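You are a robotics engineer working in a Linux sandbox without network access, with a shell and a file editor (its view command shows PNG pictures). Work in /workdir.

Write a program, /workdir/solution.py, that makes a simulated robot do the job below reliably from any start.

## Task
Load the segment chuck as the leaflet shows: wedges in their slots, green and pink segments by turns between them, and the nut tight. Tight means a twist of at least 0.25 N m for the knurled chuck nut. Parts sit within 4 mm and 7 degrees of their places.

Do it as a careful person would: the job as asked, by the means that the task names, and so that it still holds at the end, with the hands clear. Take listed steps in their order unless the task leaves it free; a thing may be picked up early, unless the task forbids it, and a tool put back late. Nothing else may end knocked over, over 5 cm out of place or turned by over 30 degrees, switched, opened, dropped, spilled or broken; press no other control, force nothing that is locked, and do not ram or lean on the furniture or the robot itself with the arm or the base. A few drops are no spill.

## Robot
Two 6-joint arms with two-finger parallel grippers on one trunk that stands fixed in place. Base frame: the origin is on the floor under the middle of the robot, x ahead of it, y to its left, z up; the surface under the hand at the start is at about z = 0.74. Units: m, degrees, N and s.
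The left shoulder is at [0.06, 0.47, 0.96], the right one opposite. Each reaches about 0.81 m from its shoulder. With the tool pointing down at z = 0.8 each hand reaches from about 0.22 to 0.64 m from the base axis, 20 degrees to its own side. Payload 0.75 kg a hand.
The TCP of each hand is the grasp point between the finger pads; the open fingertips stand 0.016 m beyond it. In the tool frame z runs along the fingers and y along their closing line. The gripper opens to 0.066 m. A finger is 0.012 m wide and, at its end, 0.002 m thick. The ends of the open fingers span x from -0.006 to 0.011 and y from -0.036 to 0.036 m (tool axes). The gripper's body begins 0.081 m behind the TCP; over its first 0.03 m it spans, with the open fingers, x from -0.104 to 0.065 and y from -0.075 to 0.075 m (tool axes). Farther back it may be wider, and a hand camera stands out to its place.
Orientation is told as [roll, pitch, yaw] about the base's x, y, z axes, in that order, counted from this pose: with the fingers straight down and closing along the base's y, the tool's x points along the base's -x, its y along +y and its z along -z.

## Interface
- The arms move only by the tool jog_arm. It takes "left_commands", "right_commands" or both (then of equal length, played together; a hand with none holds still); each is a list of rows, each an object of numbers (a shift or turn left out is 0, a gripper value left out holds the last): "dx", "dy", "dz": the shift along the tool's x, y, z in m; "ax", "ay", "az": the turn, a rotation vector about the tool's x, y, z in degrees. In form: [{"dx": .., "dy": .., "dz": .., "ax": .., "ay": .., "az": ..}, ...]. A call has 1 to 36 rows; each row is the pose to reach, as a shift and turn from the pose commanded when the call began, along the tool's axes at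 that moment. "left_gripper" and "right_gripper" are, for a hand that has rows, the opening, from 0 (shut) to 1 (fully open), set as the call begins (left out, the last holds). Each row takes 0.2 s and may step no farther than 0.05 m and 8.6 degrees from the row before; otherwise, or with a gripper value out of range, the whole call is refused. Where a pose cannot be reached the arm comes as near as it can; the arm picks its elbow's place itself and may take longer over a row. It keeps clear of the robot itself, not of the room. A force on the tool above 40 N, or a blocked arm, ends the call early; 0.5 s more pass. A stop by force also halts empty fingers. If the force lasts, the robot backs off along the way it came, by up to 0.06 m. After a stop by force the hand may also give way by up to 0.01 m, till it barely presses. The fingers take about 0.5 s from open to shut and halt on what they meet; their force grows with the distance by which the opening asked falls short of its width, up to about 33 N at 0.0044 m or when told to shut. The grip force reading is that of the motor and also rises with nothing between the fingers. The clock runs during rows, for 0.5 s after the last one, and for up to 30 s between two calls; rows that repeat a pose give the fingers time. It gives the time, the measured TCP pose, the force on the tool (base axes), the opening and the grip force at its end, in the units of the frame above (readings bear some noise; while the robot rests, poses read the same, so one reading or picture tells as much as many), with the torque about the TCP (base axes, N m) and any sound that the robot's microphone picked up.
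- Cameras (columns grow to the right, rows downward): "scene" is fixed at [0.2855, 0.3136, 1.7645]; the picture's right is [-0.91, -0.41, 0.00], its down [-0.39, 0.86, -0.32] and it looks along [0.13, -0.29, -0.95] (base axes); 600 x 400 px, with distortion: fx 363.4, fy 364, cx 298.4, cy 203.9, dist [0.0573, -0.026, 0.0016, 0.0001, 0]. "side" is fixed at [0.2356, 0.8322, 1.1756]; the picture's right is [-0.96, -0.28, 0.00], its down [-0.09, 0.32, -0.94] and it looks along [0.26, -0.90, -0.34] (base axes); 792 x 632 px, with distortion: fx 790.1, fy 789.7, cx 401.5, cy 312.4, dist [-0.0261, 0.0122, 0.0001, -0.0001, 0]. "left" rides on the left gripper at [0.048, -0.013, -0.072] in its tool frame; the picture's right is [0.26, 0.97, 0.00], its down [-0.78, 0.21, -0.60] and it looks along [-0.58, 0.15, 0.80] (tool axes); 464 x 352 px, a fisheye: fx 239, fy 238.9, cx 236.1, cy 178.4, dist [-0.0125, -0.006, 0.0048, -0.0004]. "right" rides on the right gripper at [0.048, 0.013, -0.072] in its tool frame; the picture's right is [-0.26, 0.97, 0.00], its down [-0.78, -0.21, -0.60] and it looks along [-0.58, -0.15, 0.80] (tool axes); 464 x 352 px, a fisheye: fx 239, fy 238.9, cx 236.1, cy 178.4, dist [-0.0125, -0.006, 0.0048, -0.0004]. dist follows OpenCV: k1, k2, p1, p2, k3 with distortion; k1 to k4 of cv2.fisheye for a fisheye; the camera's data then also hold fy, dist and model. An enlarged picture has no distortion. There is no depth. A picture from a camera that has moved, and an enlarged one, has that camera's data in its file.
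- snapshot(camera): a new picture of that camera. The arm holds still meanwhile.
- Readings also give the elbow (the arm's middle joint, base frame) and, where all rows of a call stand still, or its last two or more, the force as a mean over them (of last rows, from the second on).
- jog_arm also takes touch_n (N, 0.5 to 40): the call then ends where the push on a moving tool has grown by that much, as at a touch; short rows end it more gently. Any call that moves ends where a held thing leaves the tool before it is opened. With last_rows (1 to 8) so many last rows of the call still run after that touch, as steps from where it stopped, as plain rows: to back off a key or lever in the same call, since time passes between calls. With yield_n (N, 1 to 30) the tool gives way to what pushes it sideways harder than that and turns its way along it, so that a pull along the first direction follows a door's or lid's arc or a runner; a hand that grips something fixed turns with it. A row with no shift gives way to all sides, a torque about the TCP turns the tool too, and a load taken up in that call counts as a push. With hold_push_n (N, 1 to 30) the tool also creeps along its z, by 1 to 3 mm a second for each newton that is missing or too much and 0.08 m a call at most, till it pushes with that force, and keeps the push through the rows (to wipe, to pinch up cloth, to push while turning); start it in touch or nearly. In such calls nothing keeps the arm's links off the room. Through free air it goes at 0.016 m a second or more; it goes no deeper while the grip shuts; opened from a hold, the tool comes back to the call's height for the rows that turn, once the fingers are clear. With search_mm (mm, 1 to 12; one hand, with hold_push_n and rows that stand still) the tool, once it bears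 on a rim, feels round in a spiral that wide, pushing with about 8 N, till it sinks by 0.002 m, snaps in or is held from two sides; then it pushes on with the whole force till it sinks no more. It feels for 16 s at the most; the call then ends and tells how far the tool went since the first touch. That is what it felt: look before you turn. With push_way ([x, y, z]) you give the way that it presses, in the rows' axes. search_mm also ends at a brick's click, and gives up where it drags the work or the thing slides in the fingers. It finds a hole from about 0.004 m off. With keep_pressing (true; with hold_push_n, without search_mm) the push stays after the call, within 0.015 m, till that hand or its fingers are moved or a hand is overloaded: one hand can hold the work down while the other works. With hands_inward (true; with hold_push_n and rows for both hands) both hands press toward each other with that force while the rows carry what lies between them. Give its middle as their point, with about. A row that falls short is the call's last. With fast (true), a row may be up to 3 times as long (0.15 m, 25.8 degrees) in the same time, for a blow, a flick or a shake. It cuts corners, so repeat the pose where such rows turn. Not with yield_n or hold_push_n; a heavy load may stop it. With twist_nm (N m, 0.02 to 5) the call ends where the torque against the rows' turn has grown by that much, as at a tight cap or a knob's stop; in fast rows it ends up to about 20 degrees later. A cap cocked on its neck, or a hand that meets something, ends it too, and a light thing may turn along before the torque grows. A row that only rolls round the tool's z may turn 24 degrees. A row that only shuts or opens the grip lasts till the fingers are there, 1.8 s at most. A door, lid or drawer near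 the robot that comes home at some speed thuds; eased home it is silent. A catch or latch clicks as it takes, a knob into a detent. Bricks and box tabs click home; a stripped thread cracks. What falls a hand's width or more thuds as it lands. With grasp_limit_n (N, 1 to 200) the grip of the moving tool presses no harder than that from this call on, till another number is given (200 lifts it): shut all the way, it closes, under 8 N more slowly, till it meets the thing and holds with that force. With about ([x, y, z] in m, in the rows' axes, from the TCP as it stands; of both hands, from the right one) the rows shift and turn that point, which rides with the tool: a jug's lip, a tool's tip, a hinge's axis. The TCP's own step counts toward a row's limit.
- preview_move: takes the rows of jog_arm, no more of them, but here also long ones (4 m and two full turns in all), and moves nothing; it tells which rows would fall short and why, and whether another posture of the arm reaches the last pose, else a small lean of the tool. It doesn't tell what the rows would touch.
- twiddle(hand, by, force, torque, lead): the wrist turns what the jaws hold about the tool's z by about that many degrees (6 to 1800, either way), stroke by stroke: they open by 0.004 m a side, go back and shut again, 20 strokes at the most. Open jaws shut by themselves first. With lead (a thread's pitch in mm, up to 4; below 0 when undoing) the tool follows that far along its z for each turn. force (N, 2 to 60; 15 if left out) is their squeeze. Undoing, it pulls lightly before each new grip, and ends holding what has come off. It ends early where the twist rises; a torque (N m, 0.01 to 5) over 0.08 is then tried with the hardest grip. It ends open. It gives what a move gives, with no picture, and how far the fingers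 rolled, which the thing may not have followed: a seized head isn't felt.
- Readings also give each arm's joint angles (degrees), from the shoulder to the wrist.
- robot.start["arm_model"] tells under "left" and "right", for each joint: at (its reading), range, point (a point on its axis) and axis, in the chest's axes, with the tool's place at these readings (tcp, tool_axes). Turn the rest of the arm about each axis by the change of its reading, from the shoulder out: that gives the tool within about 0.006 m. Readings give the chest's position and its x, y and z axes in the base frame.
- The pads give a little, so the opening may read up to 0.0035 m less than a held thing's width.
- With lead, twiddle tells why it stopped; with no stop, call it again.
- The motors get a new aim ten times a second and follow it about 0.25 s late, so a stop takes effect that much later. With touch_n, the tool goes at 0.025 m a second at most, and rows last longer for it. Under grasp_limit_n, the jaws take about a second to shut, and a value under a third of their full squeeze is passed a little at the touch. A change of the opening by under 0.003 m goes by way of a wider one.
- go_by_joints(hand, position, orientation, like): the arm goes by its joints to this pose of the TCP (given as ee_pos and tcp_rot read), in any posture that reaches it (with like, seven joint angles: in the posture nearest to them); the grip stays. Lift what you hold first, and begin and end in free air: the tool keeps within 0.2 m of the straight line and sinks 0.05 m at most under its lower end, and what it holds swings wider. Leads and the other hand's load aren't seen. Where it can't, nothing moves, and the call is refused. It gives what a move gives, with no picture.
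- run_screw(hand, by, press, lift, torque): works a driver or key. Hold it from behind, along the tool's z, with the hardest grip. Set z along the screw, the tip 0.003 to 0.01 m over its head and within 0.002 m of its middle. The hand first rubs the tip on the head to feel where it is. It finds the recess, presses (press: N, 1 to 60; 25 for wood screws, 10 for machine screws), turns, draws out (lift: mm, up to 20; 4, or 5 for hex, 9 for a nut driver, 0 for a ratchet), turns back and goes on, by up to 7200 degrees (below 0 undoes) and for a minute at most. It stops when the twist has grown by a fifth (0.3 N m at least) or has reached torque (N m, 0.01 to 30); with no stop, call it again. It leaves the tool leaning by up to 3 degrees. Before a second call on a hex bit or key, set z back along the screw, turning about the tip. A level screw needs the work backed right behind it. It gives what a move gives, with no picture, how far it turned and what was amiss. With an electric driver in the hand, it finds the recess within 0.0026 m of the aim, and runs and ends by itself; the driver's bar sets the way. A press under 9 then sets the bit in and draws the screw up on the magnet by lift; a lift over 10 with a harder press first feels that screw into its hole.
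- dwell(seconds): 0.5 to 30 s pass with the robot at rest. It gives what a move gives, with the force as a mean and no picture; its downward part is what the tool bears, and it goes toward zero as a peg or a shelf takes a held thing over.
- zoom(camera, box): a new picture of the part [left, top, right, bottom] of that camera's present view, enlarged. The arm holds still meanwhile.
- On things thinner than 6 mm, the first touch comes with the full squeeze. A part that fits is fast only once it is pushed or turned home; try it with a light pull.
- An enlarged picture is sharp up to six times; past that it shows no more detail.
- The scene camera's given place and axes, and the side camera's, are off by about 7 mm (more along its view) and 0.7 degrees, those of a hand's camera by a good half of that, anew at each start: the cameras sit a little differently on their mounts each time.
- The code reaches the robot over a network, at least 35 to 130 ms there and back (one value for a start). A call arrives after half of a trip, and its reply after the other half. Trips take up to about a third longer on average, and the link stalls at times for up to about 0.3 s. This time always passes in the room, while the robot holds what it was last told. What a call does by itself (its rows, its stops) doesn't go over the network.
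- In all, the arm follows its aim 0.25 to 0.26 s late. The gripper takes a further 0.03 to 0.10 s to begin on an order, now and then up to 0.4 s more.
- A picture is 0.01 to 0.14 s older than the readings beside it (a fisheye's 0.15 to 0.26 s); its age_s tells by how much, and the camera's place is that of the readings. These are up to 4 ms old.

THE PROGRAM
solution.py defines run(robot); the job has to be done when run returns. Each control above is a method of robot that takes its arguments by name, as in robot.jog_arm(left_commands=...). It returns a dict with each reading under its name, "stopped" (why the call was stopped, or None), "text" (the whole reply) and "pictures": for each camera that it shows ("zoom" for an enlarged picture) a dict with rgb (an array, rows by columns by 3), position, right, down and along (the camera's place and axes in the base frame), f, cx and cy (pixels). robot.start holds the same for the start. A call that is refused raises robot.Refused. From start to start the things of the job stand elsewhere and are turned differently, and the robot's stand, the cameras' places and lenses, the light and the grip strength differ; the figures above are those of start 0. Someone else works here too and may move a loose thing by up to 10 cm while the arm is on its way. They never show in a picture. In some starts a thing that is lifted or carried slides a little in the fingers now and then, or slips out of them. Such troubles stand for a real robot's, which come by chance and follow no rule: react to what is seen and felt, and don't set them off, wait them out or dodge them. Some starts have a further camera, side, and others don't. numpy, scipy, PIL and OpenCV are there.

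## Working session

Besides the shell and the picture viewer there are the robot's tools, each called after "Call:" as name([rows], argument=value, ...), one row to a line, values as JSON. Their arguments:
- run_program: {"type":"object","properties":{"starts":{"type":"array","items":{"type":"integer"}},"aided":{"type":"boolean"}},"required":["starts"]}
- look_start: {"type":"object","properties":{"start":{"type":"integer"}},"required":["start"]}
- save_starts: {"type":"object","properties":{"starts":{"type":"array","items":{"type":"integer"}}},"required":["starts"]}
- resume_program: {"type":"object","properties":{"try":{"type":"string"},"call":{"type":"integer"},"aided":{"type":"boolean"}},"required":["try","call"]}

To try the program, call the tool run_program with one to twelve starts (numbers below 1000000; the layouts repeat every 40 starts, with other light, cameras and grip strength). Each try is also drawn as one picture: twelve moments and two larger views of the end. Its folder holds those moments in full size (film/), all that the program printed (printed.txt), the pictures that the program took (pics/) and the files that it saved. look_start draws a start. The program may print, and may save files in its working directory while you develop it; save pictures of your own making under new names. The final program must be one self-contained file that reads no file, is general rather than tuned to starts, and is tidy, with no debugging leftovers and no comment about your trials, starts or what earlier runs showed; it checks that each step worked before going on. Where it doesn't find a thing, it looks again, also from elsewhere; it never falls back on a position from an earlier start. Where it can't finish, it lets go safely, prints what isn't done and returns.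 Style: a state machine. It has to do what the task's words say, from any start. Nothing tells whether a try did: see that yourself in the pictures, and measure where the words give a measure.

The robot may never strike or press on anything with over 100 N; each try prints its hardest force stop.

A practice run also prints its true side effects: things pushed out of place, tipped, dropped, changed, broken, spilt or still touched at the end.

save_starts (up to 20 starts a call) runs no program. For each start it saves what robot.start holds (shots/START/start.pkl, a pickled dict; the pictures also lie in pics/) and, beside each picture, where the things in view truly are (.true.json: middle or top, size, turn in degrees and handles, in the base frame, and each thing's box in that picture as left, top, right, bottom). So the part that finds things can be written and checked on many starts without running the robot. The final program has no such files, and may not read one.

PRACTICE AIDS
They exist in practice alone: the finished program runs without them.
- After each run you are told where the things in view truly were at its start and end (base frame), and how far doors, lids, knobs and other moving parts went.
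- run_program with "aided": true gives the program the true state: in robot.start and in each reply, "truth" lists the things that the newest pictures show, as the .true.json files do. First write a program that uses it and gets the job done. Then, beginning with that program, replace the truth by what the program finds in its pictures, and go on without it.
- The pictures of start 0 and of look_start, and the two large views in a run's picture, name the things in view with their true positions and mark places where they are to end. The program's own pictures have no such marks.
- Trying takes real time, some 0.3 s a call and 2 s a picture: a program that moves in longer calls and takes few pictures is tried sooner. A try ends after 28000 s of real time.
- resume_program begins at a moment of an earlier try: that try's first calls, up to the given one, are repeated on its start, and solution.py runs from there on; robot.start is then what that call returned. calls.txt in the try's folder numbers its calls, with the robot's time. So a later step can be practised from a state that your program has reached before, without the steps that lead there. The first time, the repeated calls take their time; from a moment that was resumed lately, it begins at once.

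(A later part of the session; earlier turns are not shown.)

```bash
cd /workdir; cat src/f_bench.py src/g_look.py src/h_plan.py
```

```text
# ---------------------------------------------------------------- the bench and the hand on it

ORDER = ["wedge"] * 6 + ["green"] * 3 + ["pink"] * 3 + ["plate", "collar", "nut"]
ROUND = ("plate", "collar", "nut")
WEDGE_TOP = FLOOR + HEIGHT["wedge"]
HUB_TOP = WEDGE_TOP + HEIGHT["plate"]
COLLAR_TOP = HUB_TOP + HEIGHT["collar"]


# A place has a pose in the chuck's frame and a way in. The part's foot is first held at the height "hover",
# then lowered to "gate", both at the radial offset "aside" where it has more room, and only there brought over
# its place. On its way down from there it passes ledges on which it may catch.
Place = namedtuple("Place", "pose aside hover gate ledges")


def round_pose(radius, angle):
    return pose(heading(angle) * radius + UP * FLOOR, rot(UP * angle))


PLACES = {("slot", k): Place(round_pose(0.0647, k * 60 * DEG), -0.004, 0.047, 0.0335, [STAR_TOP]) for k in range(6)}
PLACES.update({("pocket", k): Place(round_pose(0.0784, (k + 0.5) * 60 * DEG), 0.004, 0.056, 0.043,
                                    [RIM_TOP - MM, STAR_TOP]) for k in range(6)})
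PLACES.update({(kind, 0): Place(pose(UP * z), 0.0, 0.110, 0.099, [STUD_TOP - MM])
               for kind, z in zip(ROUND, (WEDGE_TOP, HUB_TOP, COLLAR_TOP))})


def leaflet_body(middle, yaw):
    """The leaflet on its stand, from the middle of its front edge."""
    shape = Shape(1.0)
    low = np.array([(0, -0.215, 0), (0.25, -0.215, 0), (0.25, 0.215, 0), (0, 0.215, 0)])
    shape.add_solid(low, low + np.outer((1, 0, 0, 1), (0.14, 0, 0)) + UP * 0.265)
    return Body("leaflet", flat_pose(*middle[:2], yaw), shape)


class Bench:
    """What is known of the table and of the things on it."""

    def __init__(self):
        self.chuck = None
        self.leaflet = None
        self.edge = None      # x of the table's near edge
        self.loose = []
        self.seated = {}
        self.lane = []        # the chuck along the way that it is to be slid

    def bodies(self, without=None):
        return [b for b in [self.chuck, *self.seated.values(), *self.loose] if b is not without]

    def obstacles(self, without=None):
        return self.bodies(without) + [self.leaflet]

    def place_pose(self, place):
        """The pose of a part in its place; a segment's is midway between the wedges as they lie."""
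        T = self.chuck.T @ PLACES[place].pose
        beside = [self.seated.get(("slot", (place[1] + n) % 6)) for n in (0, 1)]
        if place[0] == "pocket" and all(beside):
            offsets = [difference(self.place_pose(("slot", (place[1] + n) % 6)), wedge.T)
                       for n, wedge in enumerate(beside)]
            T = T @ pose((0, np.mean([step[1] + 0.012 * step[5] for step in offsets]), 0))
        return T

    def next_kind(self):
        missing = list(ORDER)
        for body in self.seated.values():
            missing.remove(body.kind)
        return missing[0] if missing else None

    def free_places(self, kind):
        if kind in ROUND:
            return [(kind, 0)]
        if kind == "wedge":
            return [("slot", k) for k in range(6) if ("slot", k) not in self.seated]
        taken = [(k, body.kind) for (name, k), body in self.seated.items() if name == "pocket"]
        return [("pocket", k) for k in range(6) if ("pocket", k) not in self.seated
                and all(((k - other) % 2 == 0) == (kind == colour) for other, colour in taken)]

    def room(self, points, without=None):
        """Each point's distance from the nearest thing or edge of the table."""
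        gaps = [body.distance(points) for body in self.obstacles(without) + self.lane]
        return np.min(gaps + [points[:, 0] - self.edge], 0)


def box_points(x, y, z):
    """Points on the lower face and the sides of a box in the tool frame."""
    axes = [np.linspace(a, b, int((b - a) / 0.013) + 2) for a, b in (x, y, z)]
    points = np.array(list(itertools.product(*axes)))
    return points[np.isin(points[:, 0], x) | np.isin(points[:, 1], y) | (points[:, 2] == z[1])]


HAND_BODY = np.concatenate([box_points((-0.025, 0.025), (-0.079, 0.079), (-0.100, -0.075)),
                            box_points((-0.040, 0.024), (-0.033, 0.033), (-0.190, -0.110)),
                            box_points((-0.115, -0.045), (-0.028, 0.028), (-0.120, -0.098)),
                            box_points((0.040, 0.071), (-0.030, 0.030), (-0.090, -0.066))])


def finger_points(side):
    outlines = [finger_outline(side, rise * MM) for rise in (0, 3, 6, 10, 15, 21, 28, 36, 44, 52, 60)]
    middles = [(outline + np.roll(outline, 1, 0)) / 2 for outline in outlines]
    root = box_points((-0.030, 0.031), (0.004, 0.036), (-0.070, -0.044)) * (1, side, 1)
    return np.concatenate(outlines + middles + [root])


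FINGER_POINTS = {side: finger_points(side) for side in (-1, 1)}


def hand_points(gap):
    return np.concatenate([FINGER_POINTS[side] + (0, side * gap / 2, 0) for side in (-1, 1)] + [HAND_BODY])


def clearance(tools, points, obstacles, enough=0.04):
    """For each tool pose, how far these points of the tool stay from the obstacles, and from the table."""
    placed = np.einsum("nij,pj->npi", tools[:, :3, :3], points) + tools[:, None, :3, 3]
    gaps = np.full(placed.shape[:2], enough)
    for body in obstacles:
        near = norm(placed - body.middle) < body.shape.radius + enough
        near &= placed[..., 2] < apply(body.T, body.shape.corners)[:, 2].max() + enough
        if near.any():
            gaps[near] = np.minimum(gaps[near], body.distance(placed[near]))
    return gaps.min(1), placed[..., 2].min(1) - TABLE_Z


# ---------------------------------------------------------------- looking with a hand's camera

SEEN = 0.45        # the share of a body's edges that must be found for it to count as seen
LOOSE_SPREAD = spread((2.5 * MM, 2.5 * MM, 0.3 * MM), (0.3 * DEG, 0.3 * DEG, 5 * DEG))
SEATED_SPREAD = spread((0.5 * MM, 0.5 * MM, 0.2 * MM), (0.2 * DEG, 0.2 * DEG, 0.7 * DEG))


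def total(fit):
    return fit.support @ fit.counts


def measure_load(arm, bench, view):
    """Finds how the held part sits in the fingers, and gives the share of its edges that was found."""
    back = inverse(arm.mount)
    others = [body.at(inverse(arm.camera) @ body.T) for body in bench.bodies()]
    room = spread(1.5 * MM, 3 * DEG, apply(inverse(arm.load.T), PAD))

    def fit_from(T, reaches):
        return fit_edges(view, pose(), FIXED, [arm.load.at(T)], [room], others, reaches)

    best = max((fit_from(back @ arm.load.T, reaches) for reaches in ((3.5, 3, 2.5, 2.5), (9, 7, 5, 3.5, 2.5, 2.5))),
               key=lambda fit: fit.support[0])
    if best.support[0] < 0.7:
        for angle in np.array([0, -7, 7, -15, 15, -25, 25]) * DEG:
            T = back @ pose(PAD, rot(Y * angle)) @ pose(-PAD) @ arm.load.T
            shifts = grid((0.012, 0.002, 0.016), 0.002) @ back[:3, :3].T
            start = inverse(search_shift(view, pose(), [arm.load.at(T)], others, shifts, 2.0)[0]) @ T
            best = max(best, fit_from(start, (7, 5, 3.5, 2.5, 2.5)), key=lambda fit: fit.support[0])
    if best.support[0] > SEEN:
        arm.load = arm.load.at(arm.mount @ best.bodies[0].T)
    return best.support[0]


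def look(arm, bench, focus=None):
    """Learns from one picture where the hand truly is; gives the focus as it is seen, or None."""
    view = arm.picture()
    if arm.load:
        if measure_load(arm, bench, view) < SEEN:
            raise Trouble(f"the {arm.load.kind} is not seen in the fingers")
        view.riders.append(arm.load.at(inverse(arm.mount) @ arm.load.T))
    camera, room = arm.camera, arm.camera_spread()
    bodies = [body for body in bench.bodies() if body is focus or norm(body.middle - camera[:3, 3]) < 0.4
              and view.shows(view.project(apply(inverse(camera) @ body.T, body.shape.corners)), 0).any()]
    if not bodies:
        return None
    spreads = [FIXED if body is bench.chuck else LOOSE_SPREAD if body in bench.loose
               else SEATED_SPREAD * (3 if body is focus else 1) for body in bodies]
    distance = norm((focus or bodies[0]).middle - camera[:3, 3])
    width = 3 * norm(room[:2] + distance * np.array([room[4], -room[3]])).max() + 3 * MM
    shifts = grid((width, width, 0), width / 10) @ camera[:3, :3].T
    anchors = [camera] + [body.T for body in bodies]
    starts = search_shift(view, camera, bodies, [], shifts, 2.0, 1 if width < 0.016 else 3)
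    fit = max((fit_edges(view, start, room, bodies, spreads, reaches=(9, 7, 5, 3.5, 2.5, 2.5), anchors=anchors)
               for start in [camera] + starts), key=total)
    seen = (fit.support > SEEN) & (fit.counts >= 8)
    if fit.counts[seen].sum() < 0.4 * fit.counts.sum() or not seen.any():
        return None
    arm.learn(fit)
    for body, found, good, count in zip(bodies, fit.bodies, seen, fit.counts):
        if good and count >= 20 and body is not bench.chuck:
            body.T = found.T
    return focus if focus and seen[bodies.index(focus)] else None


# ---------------------------------------------------------------- planning

X, Y = np.eye(3)[:2]
PAD = np.array([0.003, 0.0, 0.013])     # the point of the tool that goes to a grip's contact point
SEGMENT_GRIPS = [(X, 0.026, [(0, 0, 66, 0), (0, 0, 56, 0.6), (0, 9, 66, 1), (0, -9, 66, 1), (0, 0, 42, 2)]),
                 (Y, 0.064, [(6, 0, 66, 9), (2, 0, 45, 9)])]
AROUND = [heading(np.array(angle * DEG)) for angle in range(0, 180, 15)]

# For each kind: closing axis, width along it, and contact points (mm) with what each costs.
GRIPS = {
    "wedge": [(Y, 0.022, [(3, 0, 18.5, 0), (3, 0, 22, 0.4), (-6, 0, 21, 1.5), (12, 0, 21, 1.5), (3, 0, 12, 0.3)]),
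              (X, 0.051, [(0, 0, 14, 2), (0, 0, 20, 2.2)])],
    "green": SEGMENT_GRIPS,
    "pink": SEGMENT_GRIPS,
    "plate": [(axis, 0.038, [(0, 0, 14, 0), (0, 0, 17, 0.3)]) for axis in AROUND],
    "collar": [(axis, 0.030, [(0, 0, 4.8, 0), (0, 0, 6.3, 0.5), (0, 0, 7.5, 1)]) for axis in AROUND],
    "nut": [(axis, 0.0424, [(0, 0, 9, 0)]) for axis in AROUND],
    "chuck": [(axis, 0.008, [(*axis[:2] * radius, 26, 0) for radius in (96, -96)]) for axis in AROUND],
}
SKEWS = [(yaw, tilt) for yaw in (-24, -12, 0, 12, 24) for tilt in (-20, -10, 0, 10, 20) if yaw or tilt]
MOST_LEAN = 56 * DEG
RELAY_COST = 9.0

Grasps = namedtuple("Grasps", "tools widths costs contacts")
Pick = namedtuple("Pick", "cost arm part tool width place")


@lru_cache(None)
def all_grasps(kind):
    """Tool poses in the part's frame."""
    found = []
    pad = PAD * (0, 0, 1) if kind == "nut" else PAD
    for axis, width, contacts in GRIPS[kind]:
        for (*contact, cost), angle, flip in itertools.product(contacts, np.arange(0, 360, 8) * DEG, (1, -1)):
            z = rot(axis * angle) @ -UP
            R = np.c_[np.cross(axis * flip, z), axis * flip, z]
            found.append((pose(np.array(contact) * MM - R @ pad, R), width, cost, np.array(contact) * MM))
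    return Grasps(*map(np.array, zip(*found)))


def subset(grasps, keep):
    return Grasps(*(column[keep] for column in grasps))


def grasps_from_above(kind, T):
    """The grasps of a part at this pose that come from above and close about level."""
    grasps = all_grasps(kind)
    heights = T[2, :3] @ grasps.tools[:, :3, :3]
    return subset(grasps, (heights[:, 2] < -np.cos(MOST_LEAN)) & (abs(heights[:, 1]) < 0.6))


def skewed(grasps, T):
    """Grasps a little askew to the part's faces; they reach farther but only serve to fetch it nearer."""
    grasps = subset(grasps, (grasps.costs < 0.5) & (grasps.widths < 0.03))
    found = []
    for (tool, width, cost, contact), (yaw, tilt) in itertools.product(zip(*grasps), SKEWS):
        R = rot(T[2, :3] * yaw * DEG) @ rot(np.cross(T[2, :3], tool[:3, 1]) * tilt * DEG)
        found.append((pose(contact - R @ contact, R) @ tool, width + 0.012, 4 + (abs(yaw) + abs(tilt)) / 4, contact))
    return [Grasps(*map(np.array, zip(*found)))] if found else []


def effort(arm, tools):
    """The cost of these tool poses for the arm, obstacles aside."""
    lean = np.arccos(np.clip(-tools[..., 2, 2], -1, 1))
    return arm.strain(tools) + np.where(lean < MOST_LEAN + 8 * DEG, (lean / (28 * DEG)) ** 2, np.inf)


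def opening(width):
    return np.minimum(width + 0.018, OPEN)


def with_crowding(costs, tools, gaps, obstacles, own=None):
    """The costs, raised where the hand would come close to something."""
    costs = costs.copy()
    gaps = np.broadcast_to(gaps, costs.shape)
    for gap in np.unique(gaps):
        test = np.isfinite(costs) & (gaps == gap)
        if test.any():
            points = hand_points(gap)
            free, height = clearance(tools[test], points, obstacles, 0.02)
            fits = (free > 1.5 * MM) & (height > 1.2 * MM)
            if own is not None:
                fits &= clearance(tools[test], points, [own], 0.002)[0] > 0.5 * MM
            costs[test] += np.where(fits, 3 * np.exp(-abs(free) / (4 * MM)), np.inf)
    return costs


def taking_costs(bench, arm, part, grasps):
    tools = part.T @ grasps.tools
    return with_crowding(grasps.costs + effort(arm, tools), tools, opening(grasps.widths),
                         bench.obstacles(part), part)


def place_poses(bench, place):
    """The poses that a part may have at the place."""
    T = bench.place_pose(place)
    turns = np.arange(0, 360, 15) * DEG if place[0] in ROUND else [0]
    return np.array([T @ pose(R=rot(UP * turn)) for turn in turns])


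def seating_costs(bench, arm, place, holds, widths):
    """For each hold (tool pose in the part's frame), the least cost of seating, and the part's pose for it."""
    poses = place_poses(bench, place)
    tools = poses[:, None] @ holds
    rise = PLACES[place].hover - PLACES[place].pose[2, 3]
    costs = effort(arm, tools) + arm.strain(shifted(tools, UP * rise))
    if place[0] == "nut":
        costs += np.where(tools[..., 2, 2] < -np.cos(4 * DEG), 0, np.inf)
    best = costs.argmin(0), np.arange(len(holds))
    obstacles = [] if place[0] in ROUND else bench.obstacles()
    return with_crowding(costs[best], tools[best], widths + 0.008, obstacles), poses[best[0]]


def staging_poses(bench, kind, without=None):
    """Upright poses on free stretches of the table, and a cost for being cramped."""
    spots = grid((0.21, 0.42, 0), 0.03) + (0.45, 0, TABLE_Z + 0.01)
    room = bench.room(spots, without) - norm(SHAPES[kind].corners[:, :2]).max()
    yaws = [0] if kind in ROUND else np.arange(0, 360, 20) * DEG
    found = [(flat_pose(x, y, yaw), 3 * np.exp(-free / 0.025))
             for (x, y, _), free in zip(spots, room) if free > 0.022 for yaw in yaws]
    return map(np.array, zip(*found))


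def staging_values(bench, arms, kind, without=None):
    """Staging poses, and for each what it would cost to bring a part from there into the chuck."""
    poses, cramp = staging_poses(bench, kind, without)
    if bench.lane:
        far = np.min([norm(poses[:, :2, 3] - arm.chain.shoulder[:2]) for arm in arms], 0)
        return poses, cramp + (np.maximum(abs(far - 0.4) - 0.06, 0) / 0.05) ** 2
    grasps = grasps_from_above(kind, pose())
    values = 40 + 100 * norm(poses[:, :2, 3] - bench.chuck.T[:2, 3])
    for arm in arms:
        onward = grasps.costs + np.min([seating_costs(bench, arm, place, grasps.tools, grasps.widths)[0]
                                        for place in bench.free_places(kind)], 0)
        best = [i for i in np.argsort(onward)[:60] if np.isfinite(onward[i])]
        if best:
            values = np.minimum(values, (effort(arm, poses[:, None] @ grasps.tools[best]) + onward[best]).min(1))
    return poses, values + cramp


def best_staging(bench, arm, poses, values, hold, width, without=None):
    """The cost of the best staging pose for a part in this hold, and that pose."""
    costs = values + effort(arm, poses @ hold)
    near = np.argsort(costs)[:25]
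    costs = with_crowding(costs[near], poses[near] @ hold, width + 0.012, bench.obstacles(without))
    return costs.min(), poses[near[costs.argmin()]]


def direct_picks(bench, arms, parts, places):
    """The cheapest pick for each pair of a part and a place."""
    picks = {}
    upright = grasps_from_above(parts[0].kind, pose())
    for arm in arms:
        seating = [seating_costs(bench, arm, place, upright.tools, upright.widths)[0] for place in places]
        useful = np.isfinite(seating).any(0)
        if not useful.any():
            continue
        grasps = subset(upright, useful)
        for i, part in enumerate(parts):
            level = abs(grasps.tools[:, :3, 1] @ part.T[2, :3]) < 0.3
            taking = np.where(level, taking_costs(bench, arm, part, grasps), np.inf)
            for j, place in enumerate(places):
                costs = taking + seating[j][useful]
                best = costs.argmin()
                if costs[best] < (picks[i, j].cost if (i, j) in picks else np.inf):
                    picks[i, j] = Pick(costs[best], arm, part, grasps.tools[best], grasps.widths[best], place)
    return picks


def relay_pick(bench, arms, part):
    """The cheapest pick that brings the part to a better spot on the table."""
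    poses, values = staging_values(bench, arms, part.kind, part)
    square = grasps_from_above(part.kind, part.T)
    found = []
    for grasps in [square] + skewed(square, part.T):
        grasps = subset(grasps, grasps.tools[:, 2, 2] < -np.cos(MOST_LEAN + 8 * DEG))
        for arm in arms:
            taking = taking_costs(bench, arm, part, grasps)
            for i in np.argsort(taking)[:24]:
                if np.isfinite(taking[i]):
                    onward = best_staging(bench, arm, poses, values, grasps.tools[i], grasps.widths[i], part)[0]
                    found.append(Pick(taking[i] + onward + RELAY_COST, arm, part, grasps.tools[i],
                                      grasps.widths[i], None))
        if any(pick.cost < 30 for pick in found):
            break
    return min(found, key=lambda pick: pick.cost, default=None)


def plan_pick(bench, arms, kind):
    """The next pick: parts are matched to places so that few need to be set down on the way."""
    parts = [part for part in bench.loose if part.kind == kind]
    places = bench.free_places(kind)
    picks = direct_picks(bench, arms, parts, places)
    costs = np.full((len(parts), len(places)), 2 * RELAY_COST)
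    for pair, pick in picks.items():
        costs[pair] = min(pick.cost, costs[pair])
    choices = [slice(0, 6, 2), slice(1, 6, 2)] if kind == "green" and len(places) == 6 else [slice(None)]
    matches = [list(zip(rows, np.arange(len(places))[choice][columns]))
               for choice in choices for rows, columns in [linear_sum_assignment(costs[:, choice])]]
    pair = min(min(matches, key=lambda match: sum(costs[p] for p in match)), key=lambda p: costs[p])
    options = [picks.get(pair)]
    if costs[pair] >= 1.5 * RELAY_COST:
        options += list(picks.values()) + [relay_pick(bench, arms, part) for part in parts]
    return min((pick for pick in options if pick and np.isfinite(pick.cost)), key=lambda p: p.cost, default=None)


def plan_drag(bench, arms):
    """Where to slide the empty chuck so that both arms reach into it, and the parts that are in the way."""
    here = bench.chuck.T[:3, 3]
    spots = here + grid((0.32, 0.24, 0), 0.01)
    spots = spots[spots[:, 0] > bench.edge + CHUCK_RADIUS]
    far = np.array([norm((spots - arm.chain.shoulder)[:, :2]) for arm in arms])
    costs = (np.maximum(far - 0.53, 0) ** 2).sum(0) / 0.05 ** 2 + 3 * norm(spots - here)
    lanes = here + (spots - here) * np.linspace(0.08, 1, 12)[:, None, None]
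    gaps = np.array([norm(lanes[..., None, :2] - apply(part.T, part.shape.corners)[::2, :2]).min(-1)
                     for part in bench.loose]) - CHUCK_RADIUS
    blocked = gaps.min(1) < 0.014
    costs += np.where(blocked, 2.5, 3 * np.exp(-abs(gaps[:, -1]) / 0.012)).sum(0)
    costs += np.where(bench.leaflet.distance(spots + UP * 0.005) > CHUCK_RADIUS + 0.02, 0, np.inf)
    best = costs.argmin()
    if norm(spots[best] - here) < 0.025:
        return None, []
    return spots[best], [part for part, in_way in zip(bench.loose, blocked[:, best]) if in_way]


def drag_pick(bench, arms, spot):
    """The grasp of the rim, on its leading side, that serves both where the chuck stands and where it is to go."""
    chuck = bench.chuck
    way = spot - chuck.T[:3, 3]
    grasps = grasps_from_above("chuck", chuck.T)
    ahead = unit(grasps.contacts * (1, 1, 0)) @ (unit(way) @ chuck.T[:3, :3])
    grasps, ahead = subset(grasps, ahead > 0.9), ahead[ahead > 0.9]
    picks = []
    for arm in arms:
        costs = taking_costs(bench, arm, chuck, grasps) + 40 * (1 - ahead)
        for share in (0.5, 1):
            tools = shifted(chuck.T, way * share) @ grasps.tools
            costs = with_crowding(costs + arm.strain(tools), tools, opening(0.008), bench.obstacles(chuck))
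        picks.append(Pick(costs.min(), arm, chuck, grasps.tools[costs.argmin()], 0.008, None))
    return min(picks, key=lambda pick: pick.cost)


def route(arm, bench, goal):
    """Poses that lead up and across to over the goal. An empty hand passes over all things, a part goes low."""
    start = arm.tool
    points = hand_points(arm.gap)
    if arm.load:
        points = np.r_[points, apply(arm.load.T, arm.load.shape.edges[::3, :3])]
    lowest = TABLE_Z + (0.02 if arm.load else 0.118)
    floors = [T[2, 3] + max(0, lowest - apply(T, points)[:, 2].min()) for T in (start, goal)]
    found = []
    for rise in np.arange(0, 0.2, 0.015):
        ends = [shifted(T, UP * (max(floor, min(floors) + rise) - T[2, 3])) for T, floor in zip((start, goal), floors)]
        across = np.array([arm.true_pose(q) for q in arm.line(*ends, 0.02)])
        free, low = clearance(across, points, bench.obstacles() if bench.chuck else [], 0.02)
        found.append((min(free.min(), low.min()), ends))
        if found[-1][0] > 0.014:
            break
    above, over = max(found, key=lambda option: option[0])[1]
    return [above, over] if above[2, 3] > start[2, 3] + MM else [over]
```

```bash
cd /workdir; cat src/k_job.py; cat dev/hooks.py dev/truth_survey.py dev/build.py
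```

```text
# ---------------------------------------------------------------- the job

DRAG_FORCE = 20.0
RETRY_OFFSETS = np.array([(0, 0, 0), (0, 0, 0), (0.5, 0.8, 0), (0.5, -0.8, 0), (-0.8, 0, 0)]) * MM


def facing(arm, point):
    """The tool's axes with the fingers down and the camera looking toward a point."""
    way = point - arm.chain.shoulder
    return rot(UP * np.arctan2(way[1], way[0])) * (-1, 1, -1)


def at_height(T, height):
    return shifted(T, UP * (TABLE_Z + height - T[2, 3]))


class Job:
    """The state machine: each state does one step, checks it and gives the next state."""

    def __init__(self, robot):
        self.robot = robot
        self.arms = [Arm(robot, side) for side in ("left", "right")]
        self.bench = Bench()
        self.pick = None
        self.spot = None
        self.drags = 0
        self.troubles = 0
        self.calibrated = False

    def run(self):
        state = self.survey
        while state:
            try:
                state = state()
            except (Trouble, self.robot.Refused) as trouble:
                print(trouble)
                self.troubles += 1
                state = self.recover if self.troubles < 4 else None

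    # -- steps that the states share

    def park(self, arm):
        if not arm.parked:
            spot = arm.chain.shoulder + (0.17, np.sign(arm.chain.shoulder[1]) * 0.17, 0.03)
            arm.move(*route(arm, self.bench, pose(spot, facing(arm, spot))), stride=FAST)
            arm.parked = True

    def travel(self, arm, goal, gap=None):
        for other in self.arms:
            if other is not arm:
                self.park(other)
        arm.move(*route(arm, self.bench, goal), stride=FAST, gap=gap)

    def expect(self, arm, body):
        if not look(arm, self.bench, body):
            raise Trouble(f"the {body.kind} is not where it should be")

    def let_go(self, arm, gap, rise):
        arm.grip(gap)
        arm.load = None
        arm.move(shifted(arm.tool, UP * rise))

    # -- states

    def survey(self):
        for arm in self.arms:
            self.park(arm)
        survey(self.robot, self.bench)
        return self.plan if self.calibrated else self.calibrate

    def calibrate(self):
        chuck = self.bench.chuck
        for arm in self.arms:
            for turn, height in ((25 * DEG, 0.19), (-25 * DEG, 0.15)):
                R = rot(UP * turn) @ facing(arm, chuck.middle)
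                goal = pose(chuck.T[:3, 3] + R[:, 0] * 0.11 + UP * height, R)
                while arm.solve(goal)[1] < 0.04:
                    goal = shifted(goal, facing(arm, chuck.middle)[:, 0] * 0.01)
                self.travel(arm, goal)
                self.expect(arm, chuck)
        self.calibrated = True
        return self.plan

    def plan(self):
        bench = self.bench
        kind = bench.next_kind()
        bench.lane = []
        if kind is None:
            return self.tighten
        if not bench.seated and self.drags < 3:
            self.spot, in_way = plan_drag(bench, self.arms)
            if self.spot is not None:
                way = self.spot - bench.chuck.T[:3, 3]
                bench.lane = [bench.chuck.at(shifted(bench.chuck.T, way * k / 4)) for k in range(1, 5)]
                self.pick = relay_pick(bench, self.arms, in_way[0]) if in_way else drag_pick(bench, self.arms, self.spot)
                if self.pick and np.isfinite(self.pick.cost):
                    return self.take
                bench.lane = []
        self.pick = plan_pick(bench, self.arms, kind)
        if not self.pick:
            raise Trouble(f"no {kind} can be reached")
        return self.take

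    def take(self):
        bench, (_, arm, part, hold, width, _) = self.bench, self.pick
        top = TABLE_Z + RIM_TOP if part is bench.chuck else apply(part.T, part.shape.corners)[:, 2].max()
        over = UP * (top + 0.012 - apply(part.T @ hold, hand_points(width))[:, 2].min())
        self.travel(arm, shifted(part.T @ hold, over + UP * 0.02), opening(width))
        self.expect(arm, part)
        for _ in range(3):
            arm.move(shifted(part.T @ hold, over), stride=FAST)
            self.expect(arm, part)
            if arm.miss(arm.within_reach(shifted(part.T @ hold, over)), PAD) < 4 * MM:
                break
        goal = part.T @ hold
        arm.settle(arm.within_reach(shifted(goal, over)), min(2.5 * MM, (opening(width) - width) / 3), PAD)
        arm.sink(goal)
        arm.settle(goal, 1.3 * MM, PAD)
        if arm.miss(goal, PAD) > 3.5 * MM:
            raise Trouble(f"the fingers did not get round the {part.kind}")
        arm.grip(0)
        if not max(width - 0.017, 0.003) < arm.gap < width + 0.008:
            raise Trouble(f"the fingers did not close on the {part.kind}")
        if part is bench.chuck:
            return self.drag
        bench.loose.remove(part)
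        arm.load = part.at(inverse(arm.tool) @ part.T)
        arm.move(shifted(arm.tool, UP * 0.022))
        return self.seat if self.pick.place else self.set_down

    def drag(self):
        """Pulls the chuck along its lane; the motors lead by what the pull bends the arm."""
        arm, bench = self.pick.arm, self.bench
        self.drags += 1
        start = arm.tool
        way = self.spot - bench.chuck.T[:3, 3]
        lead = arm.chain.jacobian(arm.q)[:3].T @ (unit(way) @ start[:3, :3]) * 0.7 * DRAG_FORCE / STIFFNESS
        for _ in range(int(norm(way) / 0.03) + 4):
            done = (arm.tool - start)[:3, 3] @ unit(way)
            if done > norm(way) - 0.006:
                break
            arm.follow(arm.path([shifted(start, unit(way) * min(done + 0.035, norm(way)))], SLOW), lead=lead)
            lead = arm.command - arm.q - arm.sag - PLAY * arm.way
        bench.chuck.T = shifted(bench.chuck.T, (arm.tool - start)[:3, 3] * (1, 1, 0))
        arm.relax()
        self.let_go(arm, 0.026, 0.03)
        return self.survey

    def seat(self):
        bench, arm, name = self.bench, self.pick.arm, self.pick.place
        place = PLACES[name]

        def aim(height, aside=0.0):
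            return at_height(goal @ pose(offset + X * aside), height) @ inverse(arm.load.T)

        def best_pose():
            cost, poses = seating_costs(bench, arm, name, inverse(arm.load.T)[None], np.array([self.pick.width]))
            return poses[0] if np.isfinite(cost[0]) else None

        for attempt, offset in enumerate(RETRY_OFFSETS):
            goal = best_pose()
            if goal is None:
                break
            if attempt == 0:
                self.travel(arm, aim(place.hover + 0.012, place.aside))
            else:
                arm.move(shifted(arm.tool, UP * (TABLE_Z + place.hover - (arm.tool @ arm.load.T)[2, 3])))
            for _ in range(4):
                self.expect(arm, bench.chuck)
                if arm.miss(arm.within_reach(aim(place.hover, place.aside)), arm.load.T[:3, 3]) < 3 * MM:
                    break
                arm.move(aim(place.hover, place.aside))
            if name[0] not in ROUND:
                goal = bench.place_pose(name)
            arm.settle(aim(place.hover, place.aside), 2 * MM, arm.load.T[:3, 3], 1)
            arm.move(*[aim(place.gate, place.aside)] * (place.aside != 0), aim(place.gate))
            self.expect(arm, bench.chuck)
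            arm.settle(aim(place.gate), 0.7 * MM, arm.load.T[:3, 3], 3)
            if name[0] == "nut":
                arm.sink(aim(STUD_TOP - 0.007))
                return self.tighten
            if all(arm.sink(aim(ledge - 0.0055)) < 0.0035 for ledge in place.ledges) and self.press_home(arm, goal):
                part = bench.seated[name] = arm.load.at(goal)
                self.let_go(arm, arm.gap + 0.009, 0.035)
                self.expect(arm, part)
                return self.plan
        arm.move(shifted(arm.tool, UP * (TABLE_Z + place.hover - (arm.tool @ arm.load.T)[2, 3])))
        return self.set_down

    def press_home(self, arm, goal):
        """Lowers the held part straight down until it stands; tells whether it has got to the goal's height."""
        for beyond in (0.003, 0.008):
            left = (arm.tool @ arm.load.T - goal)[2, 3]
            arm.follow(arm.path([shifted(arm.tool, -UP * (left + beyond))], SLOW))
            left = (arm.tool @ arm.load.T - goal)[2, 3]
            if left < 0.0028:
                return True
        return False

    def set_down(self):
        bench, arm = self.bench, self.pick.arm
        poses, values = staging_values(bench, self.arms, arm.load.kind)
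        values = values + 3 * norm(poses[:, :3, 3] - arm.tool[:3, 3])
        cost, goal = best_staging(bench, arm, poses, values, inverse(arm.load.T), arm.gap)
        self.travel(arm, shifted(goal, UP * 0.03) @ inverse(arm.load.T))
        look(arm, bench)
        arm.move(shifted(goal, UP * 0.012) @ inverse(arm.load.T))
        look(arm, bench)
        arm.settle(shifted(goal, UP * 0.010) @ inverse(arm.load.T), 2 * MM)
        if arm.sink(shifted(goal, -UP * 0.004) @ inverse(arm.load.T)) < 0.002:
            arm.sink(shifted(arm.tool, -UP * 0.006))
        part = arm.load.at(goal)
        bench.loose.append(part)
        self.let_go(arm, arm.gap + 0.016, 0.04)
        self.expect(arm, part)
        return self.plan

    def tighten(self):
        arm = self.pick.arm
        look(arm, self.bench)
        return None

    def recover(self):
        for arm in self.arms:
            if arm.load:
                return None
            if arm.gap < 0.02:
                arm.grip(0.03)
        return self.survey


def run(robot):
    Job(robot).run()


# ======== development hooks
import sys, pickle, time, os, traceback, io
np.set_printoptions(linewidth=200, suppress=True, precision=2)
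_KIND={'chuck body':'chuck','brass wedge':'wedge','coarse grinding segment':'green','fine grinding segment':'pink','clamp plate':'plate','thrust collar':'collar','knurled chuck nut':'nut'}
_LOG=[];_S=dict(t=0,n=0,calls=0,pic=0)
def _things(r):
    T=r.get('truth');return T['things'] if isinstance(T,dict) else T
class _Robot:
    def __init__(s,r): s._r=r;s.start=r.start;s.Refused=r.Refused;_LOG.append(('start',{},r.start))
    def __getattr__(s,n):
        f=getattr(s._r,n)
        def g(**k):
            r=f(**k);_S['calls']+=1;_S['t']=r.get('t',_S['t']);_S['last']=r
            if r.get('pictures'): _S['lastpic']=r
            _LOG.append((n,k,{a:b for a,b in r.items() if a!='pictures'}))
            if r.get('stopped') or 'sound' in r or 'heard' in r.get('text',''): print('  !! call',_S['calls'],r.get('stopped'),[l for l in r['text'].split('\n') if 'sound' in l or 'heard' in l])
            return r
        return g
def _overlay(view,camera,bodies,k=1.5):
    im=cv2.resize((255*(view.rgb/255.)**.7).astype(np.uint8),None,fx=k,fy=k,interpolation=cv2.INTER_CUBIC)
    for b in bodies:
        P=visible_edges(view,camera,b,list(bodies))[0]
        if len(P):
            for p in view.project(apply(inverse(camera)@b.T,P)): cv2.circle(im,tuple(int(round(x)) for x in ((p+.5)*k-.5)),1,(255,0,255),-1)
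    return im
def _u(d): return np.r_[d[:3]/MM,d[3:]/DEG].round(1)
_look=look;_fit=fit_edges;_learn=Arm.learn;_ml=measure_load;_pic=Arm.picture
def _learn2(a,fit):
    _S['fit']=fit;_S['d']=difference(a.camera,fit.camera);_learn(a,fit)
Arm.learn=_learn2
def _pic2(a):
    v=_pic(a);_S['view']=v;return v
Arm.picture=_pic2
def measure_load(a,b,v):
    T=a.load.T;s=_ml(a,b,v);_S['load']=f'load {s:.2f} {_u(difference(T,a.load.T))}';return s
def look(a,b,focus=None):
    _S.update(fit=None,load='');_S['n']+=1;n=_S['n'];t0=time.process_time()
    before=pickle.dumps(dict(cam=a.camera,room=a.camera_spread(),mount=a.mount,gap=a.gap,load=a.load and (a.load.kind,a.load.T),bodies=[(x.kind,x.T,x in b.loose,x is focus) for x in b.bodies()]))
    try: r=_look(a,b,focus)
    finally:
        v=_S['view'];f=_S['fit'];os.makedirs('looks',exist_ok=True)
        pickle.dump((pickle.loads(before),_S['lastpic']),open(f'looks/{n:03d}.pkl','wb'))
        v.riders=v.riders[:2]
        cv2.imwrite(f'looks/{n:03d}.jpg',_overlay(v,a.camera,b.bodies()+([a.load.at(a.tool@a.load.T)] if a.load else []))[...,::-1])
        print(f'  look {n} c{_S["calls"]} {a.side[0]}',_S['load'],'NOFIT' if f is None else f'cam {_u(_S["d"])} '+' '.join(f'{x.kind[:2]}{s:.2f}/{c:.0f}' for x,s,c in zip(f.bodies,f.support,f.counts) if c>25),f'{time.process_time()-t0:.1f}s')
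    return r
_follow=Arm.follow
def _follow2(a,path,*x,**k):
    q0=a.q;_follow(a,path,*x,**k)
    e=a.tool[:3,3]-a.true_pose(path[-1])[:3,3]
    print(f'    mv c{_S["calls"]} {len(path)}r to {(a.tool[:3,3]/MM-(0,0,740)).round(1)} err {(e/MM).round(1)} dq {((path[-1]-q0)/DEG).round(1)} eq {((a.q-path[-1])/DEG).round(2)} F {_S["last"][a.side+"_force"]} g {a.gap/MM:.1f}'+(f' foot {((a.tool@a.load.T)[2,3]-.74)/MM:.1f}' if a.load else ''))
Arm.follow=_follow2
def _wrap(name):
    f=getattr(Job,name)
    def g(s):
        print(f'== {name} t={_S["t"]} c{_S["calls"]}',(s.pick.arm.side,s.pick.part.kind,s.pick.part.T[:2,3],s.pick.place,'lean',round(np.arccos(np.clip(-(s.pick.part.T@s.pick.tool)[2,2],-1,1))/DEG),'w',s.pick.width,'cost',round(s.pick.cost,1)) if name=='take' else '',flush=True)
        return f(s)
    setattr(Job,name,g)
for _n in STATES if 'STATES' in globals() else [n for n in 'survey calibrate plan take drag seat set_down tighten recover inspect finish give_up search'.split() if hasattr(Job,n)]: _wrap(_n)
_ph=Job.press_home
def _ph2(s,arm,goal):
    r=_ph(s,arm,goal);print('  home',r,_u(difference(goal,arm.tool@arm.load.T)));return r
Job.press_home=_ph2
def _rel(b):
    T=_things(_S['lastpic']);c=[t for t in T if t['name']=='chuck body']
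    if c:
        C=flat_pose(*c[0]['centre'][:2],c[0]['yaw']*DEG)
        print('  truth in chuck',' '.join(f"{_KIND[t['name']][:2]}(r{norm(p[:2])/MM:.0f} a{np.arctan2(p[1],p[0])/DEG:.0f} z{t['foot_top_z'][0]/MM-740:.0f} t{t['tilt']})" for t in T[1:] for p in [apply(inverse(C),t['centre'])] if norm(p[:2])<.11))
_plan=Job.plan
def _plan2(s):
    if s.bench.seated:
        k,b=list(s.bench.seated.items())[-1];print('  seated',k,_u(difference(s.bench.place_pose(k),b.T)))
        if _S['lastpic'].get('truth'): _rel(s.bench)
    return _plan(s)
Job.plan=_plan2
def run(robot):
    old=sys.stdout;sys.stdout=open('out.txt','w',buffering=1)
    try:
        _S['job']=j=Job(_Robot(robot));j.run()
    except BaseException: print(traceback.format_exc())
    finally:
        sys.stdout=old;pickle.dump(_LOG,open('log.pkl','wb'))
        print(''.join(l for l in open('out.txt') if l[0] not in ' =')[-300:])

def survey(robot,bench):
    r=robot.snapshot(camera='scene');T=r['truth'];T=T['things'] if isinstance(T,dict) else T
    P=[r]
    if bench.chuck is None:
        for i in range(3):
            for j in range(3): P.append(robot.zoom(camera='scene',box=[i*195,j*130,i*195+210,j*130+140]))
        pickle.dump(P,open('survey.pkl','wb'))
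    B=[Body(_KIND[t['name']],flat_pose(*t['centre'][:2],t['yaw']*DEG)) for t in T]
    for t in T:
        if t['tilt']>3: print('tilted',t)
    old=bench.chuck;bench.chuck=B[0]
    if old is not None: bench.chuck.T=bench.chuck.T@pose(R=rot(UP*round((yaw_of(old.T)-yaw_of(B[0].T))/DEG/60)*60*DEG))
    bench.loose=[b for b in B[1:] if norm(b.T[:2,3]-B[0].T[:2,3])>.1];bench.seated={}
    for b,t in zip(B[1:],T[1:]):
        if b not in bench.loose:
            b.T[2,3]=t['foot_top_z'][0]
            k=min((k for k in PLACES if k[0]=={'wedge':'slot','green':'pocket','pink':'pocket'}.get(b.kind,b.kind)),key=lambda k:norm((bench.chuck.T@PLACES[k].pose-b.T)[:3,3]));bench.seated[k]=b
    bench.edge=.24;bench.leaflet=leaflet_body((.76,0),0)
    print('  chuck',T[0]['centre'],T[0]['yaw'])
import sys,glob
src=''.join(open(f).read() for f in sorted(glob.glob('/workdir/src/[a-y]_*.py')))
if 'final' not in sys.argv:
    for n in sys.argv[1:]: src+='\n'+open(f'/workdir/dev/{n}.py').read()
    src+=open('/workdir/dev/hooks.py').read()
open('/workdir/solution.py','w').write(src);compile(src,'s','exec');print(len(src.split('\n')),'lines')
```

```bash
cd /workdir; grep -n "== take\|== set_down\|== tighten\|== drag\|== survey" runs/010_start41/out.txt | cut -c1-170 | head -80; cat dev/ld.py dev/lk.py dev/mont.py; ls runs/010_start41 | head -20
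```

```text
1:== survey t=0 c0 
16:== take t=32.1 c21 ('right', 'chuck', array([0.41, 0.05]), None, 'lean', 8, 'w', 0.008, 'cost', np.float64(1.6))
22:== drag t=42.3 c27 
27:== survey t=52.4 c33 
31:== take t=58.4 c35 ('right', 'wedge', array([ 0.41, -0.13]), ('slot', 1), 'lean', 0, 'w', np.float64(0.022), 'cost', np.float64(2.5))
56:== take t=90.7 c56 ('right', 'wedge', array([ 0.37, -0.21]), ('slot', 5), 'lean', 0, 'w', np.float64(0.022), 'cost', np.float64(2.9))
105:== take t=151.7 c102 ('right', 'wedge', array([ 0.54, -0.13]), ('slot', 0), 'lean', 8, 'w', np.float64(0.022), 'cost', np.float64(3.1))
137:== take t=193.1 c130 ('right', 'wedge', array([ 0.47, -0.29]), ('slot', 2), 'lean', 8, 'w', np.float64(0.022), 'cost', np.float64(3.8))
160:== take t=224.1 c149 ('right', 'wedge', array([ 0.52, -0.19]), ('slot', 4), 'lean', 16, 'w', np.float64(0.022), 'cost', np.float64(4.3))
167:== survey t=230.7 c153 
173:== take t=241.1 c156 ('right', 'wedge', array([ 0.46, -0.21]), ('slot', 4), 'lean', 16, 'w', np.float64(0.022), 'cost', np.float64(4.3))
198:== take t=284.2 c179 ('right', 'wedge', array([ 0.59, -0.29]), ('slot', 3), 'lean', 24, 'w', np.float64(0.022), 'cost', np.float64(4.6))
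258:== set_down t=360.5 c239 
269:== take t=382.0 c249 ('right', 'wedge', array([ 0.42, -0.24]), ('slot', 3), 'lean', 24, 'w', np.float64(0.022), 'cost', np.float64(4.5))
329:== set_down t=460.7 c310 
340:== take t=482.3 c320 ('right', 'wedge', array([ 0.42, -0.24]), ('slot', 3), 'lean', 24, 'w', np.float64(0.022), 'cost', np.float64(4.5))
365:== take t=520.4 c343 ('left', 'green', array([0.53, 0.22]), ('pocket', 4), 'lean', 8, 'w', np.float64(0.026), 'cost', np.float64(2.4))
392:== take t=566.9 c368 ('left', 'green', array([0.52, 0.39]), ('pocket', 2), 'lean', 16, 'w', np.float64(0.026), 'cost', np.float64(3.1))
420:== take t=606.0 c393 ('left', 'green', array([0.53, 0.29]), ('pocket', 0), 'lean', 24, 'w', np.float64(0.026), 'cost', np.float64(3.7))
483:== set_down t=692.6 c457 
495:== take t=707.5 c466 ('left', 'green', array([0.51, 0.15]), ('pocket', 0), 'lean', 24, 'w', np.float64(0.026), 'cost', np.float64(3.7))
532:== take t=750.5 c499 ('left', 'pink', array([0.29, 0.24]), ('pocket', 3), 'lean', 9, 'w', np.float64(0.026), 'cost', np.float64(1.4))
591:== take t=820.9 c554 ('left', 'pink', array([0.42, 0.38]), ('pocket', 5), 'lean', 8, 'w', np.float64(0.026), 'cost', np.float64(1.5))
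630:== take t=870.6 c589 ('left', 'pink', array([0.4 , 0.26]), ('pocket', 1), 'lean', 24, 'w', np.float64(0.064), 'cost', np.float64(15.1))
689:== set_down t=946.2 c647 
700:== take t=959.7 c655 ('right', 'pink', array([0.3 , 0.15]), ('pocket', 1), 'lean', 24, 'w', np.float64(0.026), 'cost', np.float64(5.4))
730:== take t=1003.3 c681 ('left', 'plate', array([0.3 , 0.43]), ('plate', 0), 'lean', 8, 'w', np.float64(0.038), 'cost', np.float64(1.9))
754:== take t=1042.0 c702 ('right', 'collar', array([ 0.47, -0.39]), ('collar', 0), 'lean', 0, 'w', np.float64(0.03), 'cost', np.float64(2.3))
782:== take t=1091.2 c728 ('right', 'nut', array([ 0.27, -0.23]), ('nut', 0), 'lean', 0, 'w', np.float64(0.0424), 'cost', np.float64(2.4))
800:== tighten t=1128.6 c747 
import glob,sys,pickle,json,os
sys.path.insert(0,'/workdir/dev')
from mont import mont
for _f in sorted(glob.glob('/workdir/src/[a-y]_*.py')): exec(compile(open(_f).read(),_f,'exec'))
np.set_printoptions(linewidth=200,suppress=True,precision=2)
KIND={'chuck body':'chuck','brass wedge':'wedge','coarse grinding segment':'green','fine grinding segment':'pink','clamp plate':'plate','thrust collar':'collar','knurled chuck nut':'nut'}
def truth(s): return [Body(KIND[t['name']],flat_pose(*t['centre'][:2],t['yaw']*DEG)) for t in json.load(open(f'/workdir/shots/{s%40}/pics/000_scene.true.json'))['things']]
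def overlay(view,camera,bodies,others=(),k=2,gamma=.7):
    im=cv2.resize((255*(view.rgb/255.)**gamma).astype(np.uint8),None,fx=k,fy=k,interpolation=cv2.INTER_CUBIC)
    for b in bodies:
        P,_,_=visible_edges(view,camera,b,list(bodies)+list(others))
        if len(P):
            for p in view.project(apply(inverse(camera)@b.T,P)):
                cv2.circle(im,tuple(int(round(x)) for x in ((p+.5)*k-.5)),1,(255,0,255) if b.kind!='finger' else (0,255,255),-1)
    return im
def rpy2R(r): return Rotation.from_euler('xyz',r,degrees=True).as_matrix()@np.diag([-1.,1,-1])
def toolof(r,a): return pose(r[a+'_ee_pos'],rpy2R(r[a+'_tcp_rot']))
from ld import *
def loadlook(run,n):
    st,r=pickle.load(open(f'/workdir/runs/{run}/looks/{n:03d}.pkl','rb'))
    side=[k for k in r['pictures']][0]
    V=View(r['pictures'][side],finger_bodies(inverse(st['mount']),st['gap']))
    st['B']=[Body(k,T) for k,T,_,_ in st['bodies']];st['side']=side;st['r']=r
    return st,V
U=np.r_[[1e3]*3,[57.3]*3]
import sys,numpy as np
from PIL import Image
def mont(files,cols,out,scale=1):
    ims=[f if isinstance(f,Image.Image) else (Image.fromarray(f) if isinstance(f,np.ndarray) else Image.open(f).convert('RGB')) for f in files]
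    w=max(i.width for i in ims);h=max(i.height for i in ims);rows=-(-len(ims)//cols)
    M=Image.new('RGB',(w*cols,h*rows))
    for k,i in enumerate(ims): M.paste(i,(k%cols*w,k//cols*h))
    if scale!=1: M=M.resize((int(M.width*scale),int(M.height*scale)),Image.LANCZOS)
    M.save(out)
if __name__=='__main__':
    mont(sys.argv[3:],int(sys.argv[1]),'/workdir/tmp/m.png',float(sys.argv[2]))
calls.txt
film.png
log.pkl
looks
out.txt
printed.txt
solution.py
survey.pkl
```

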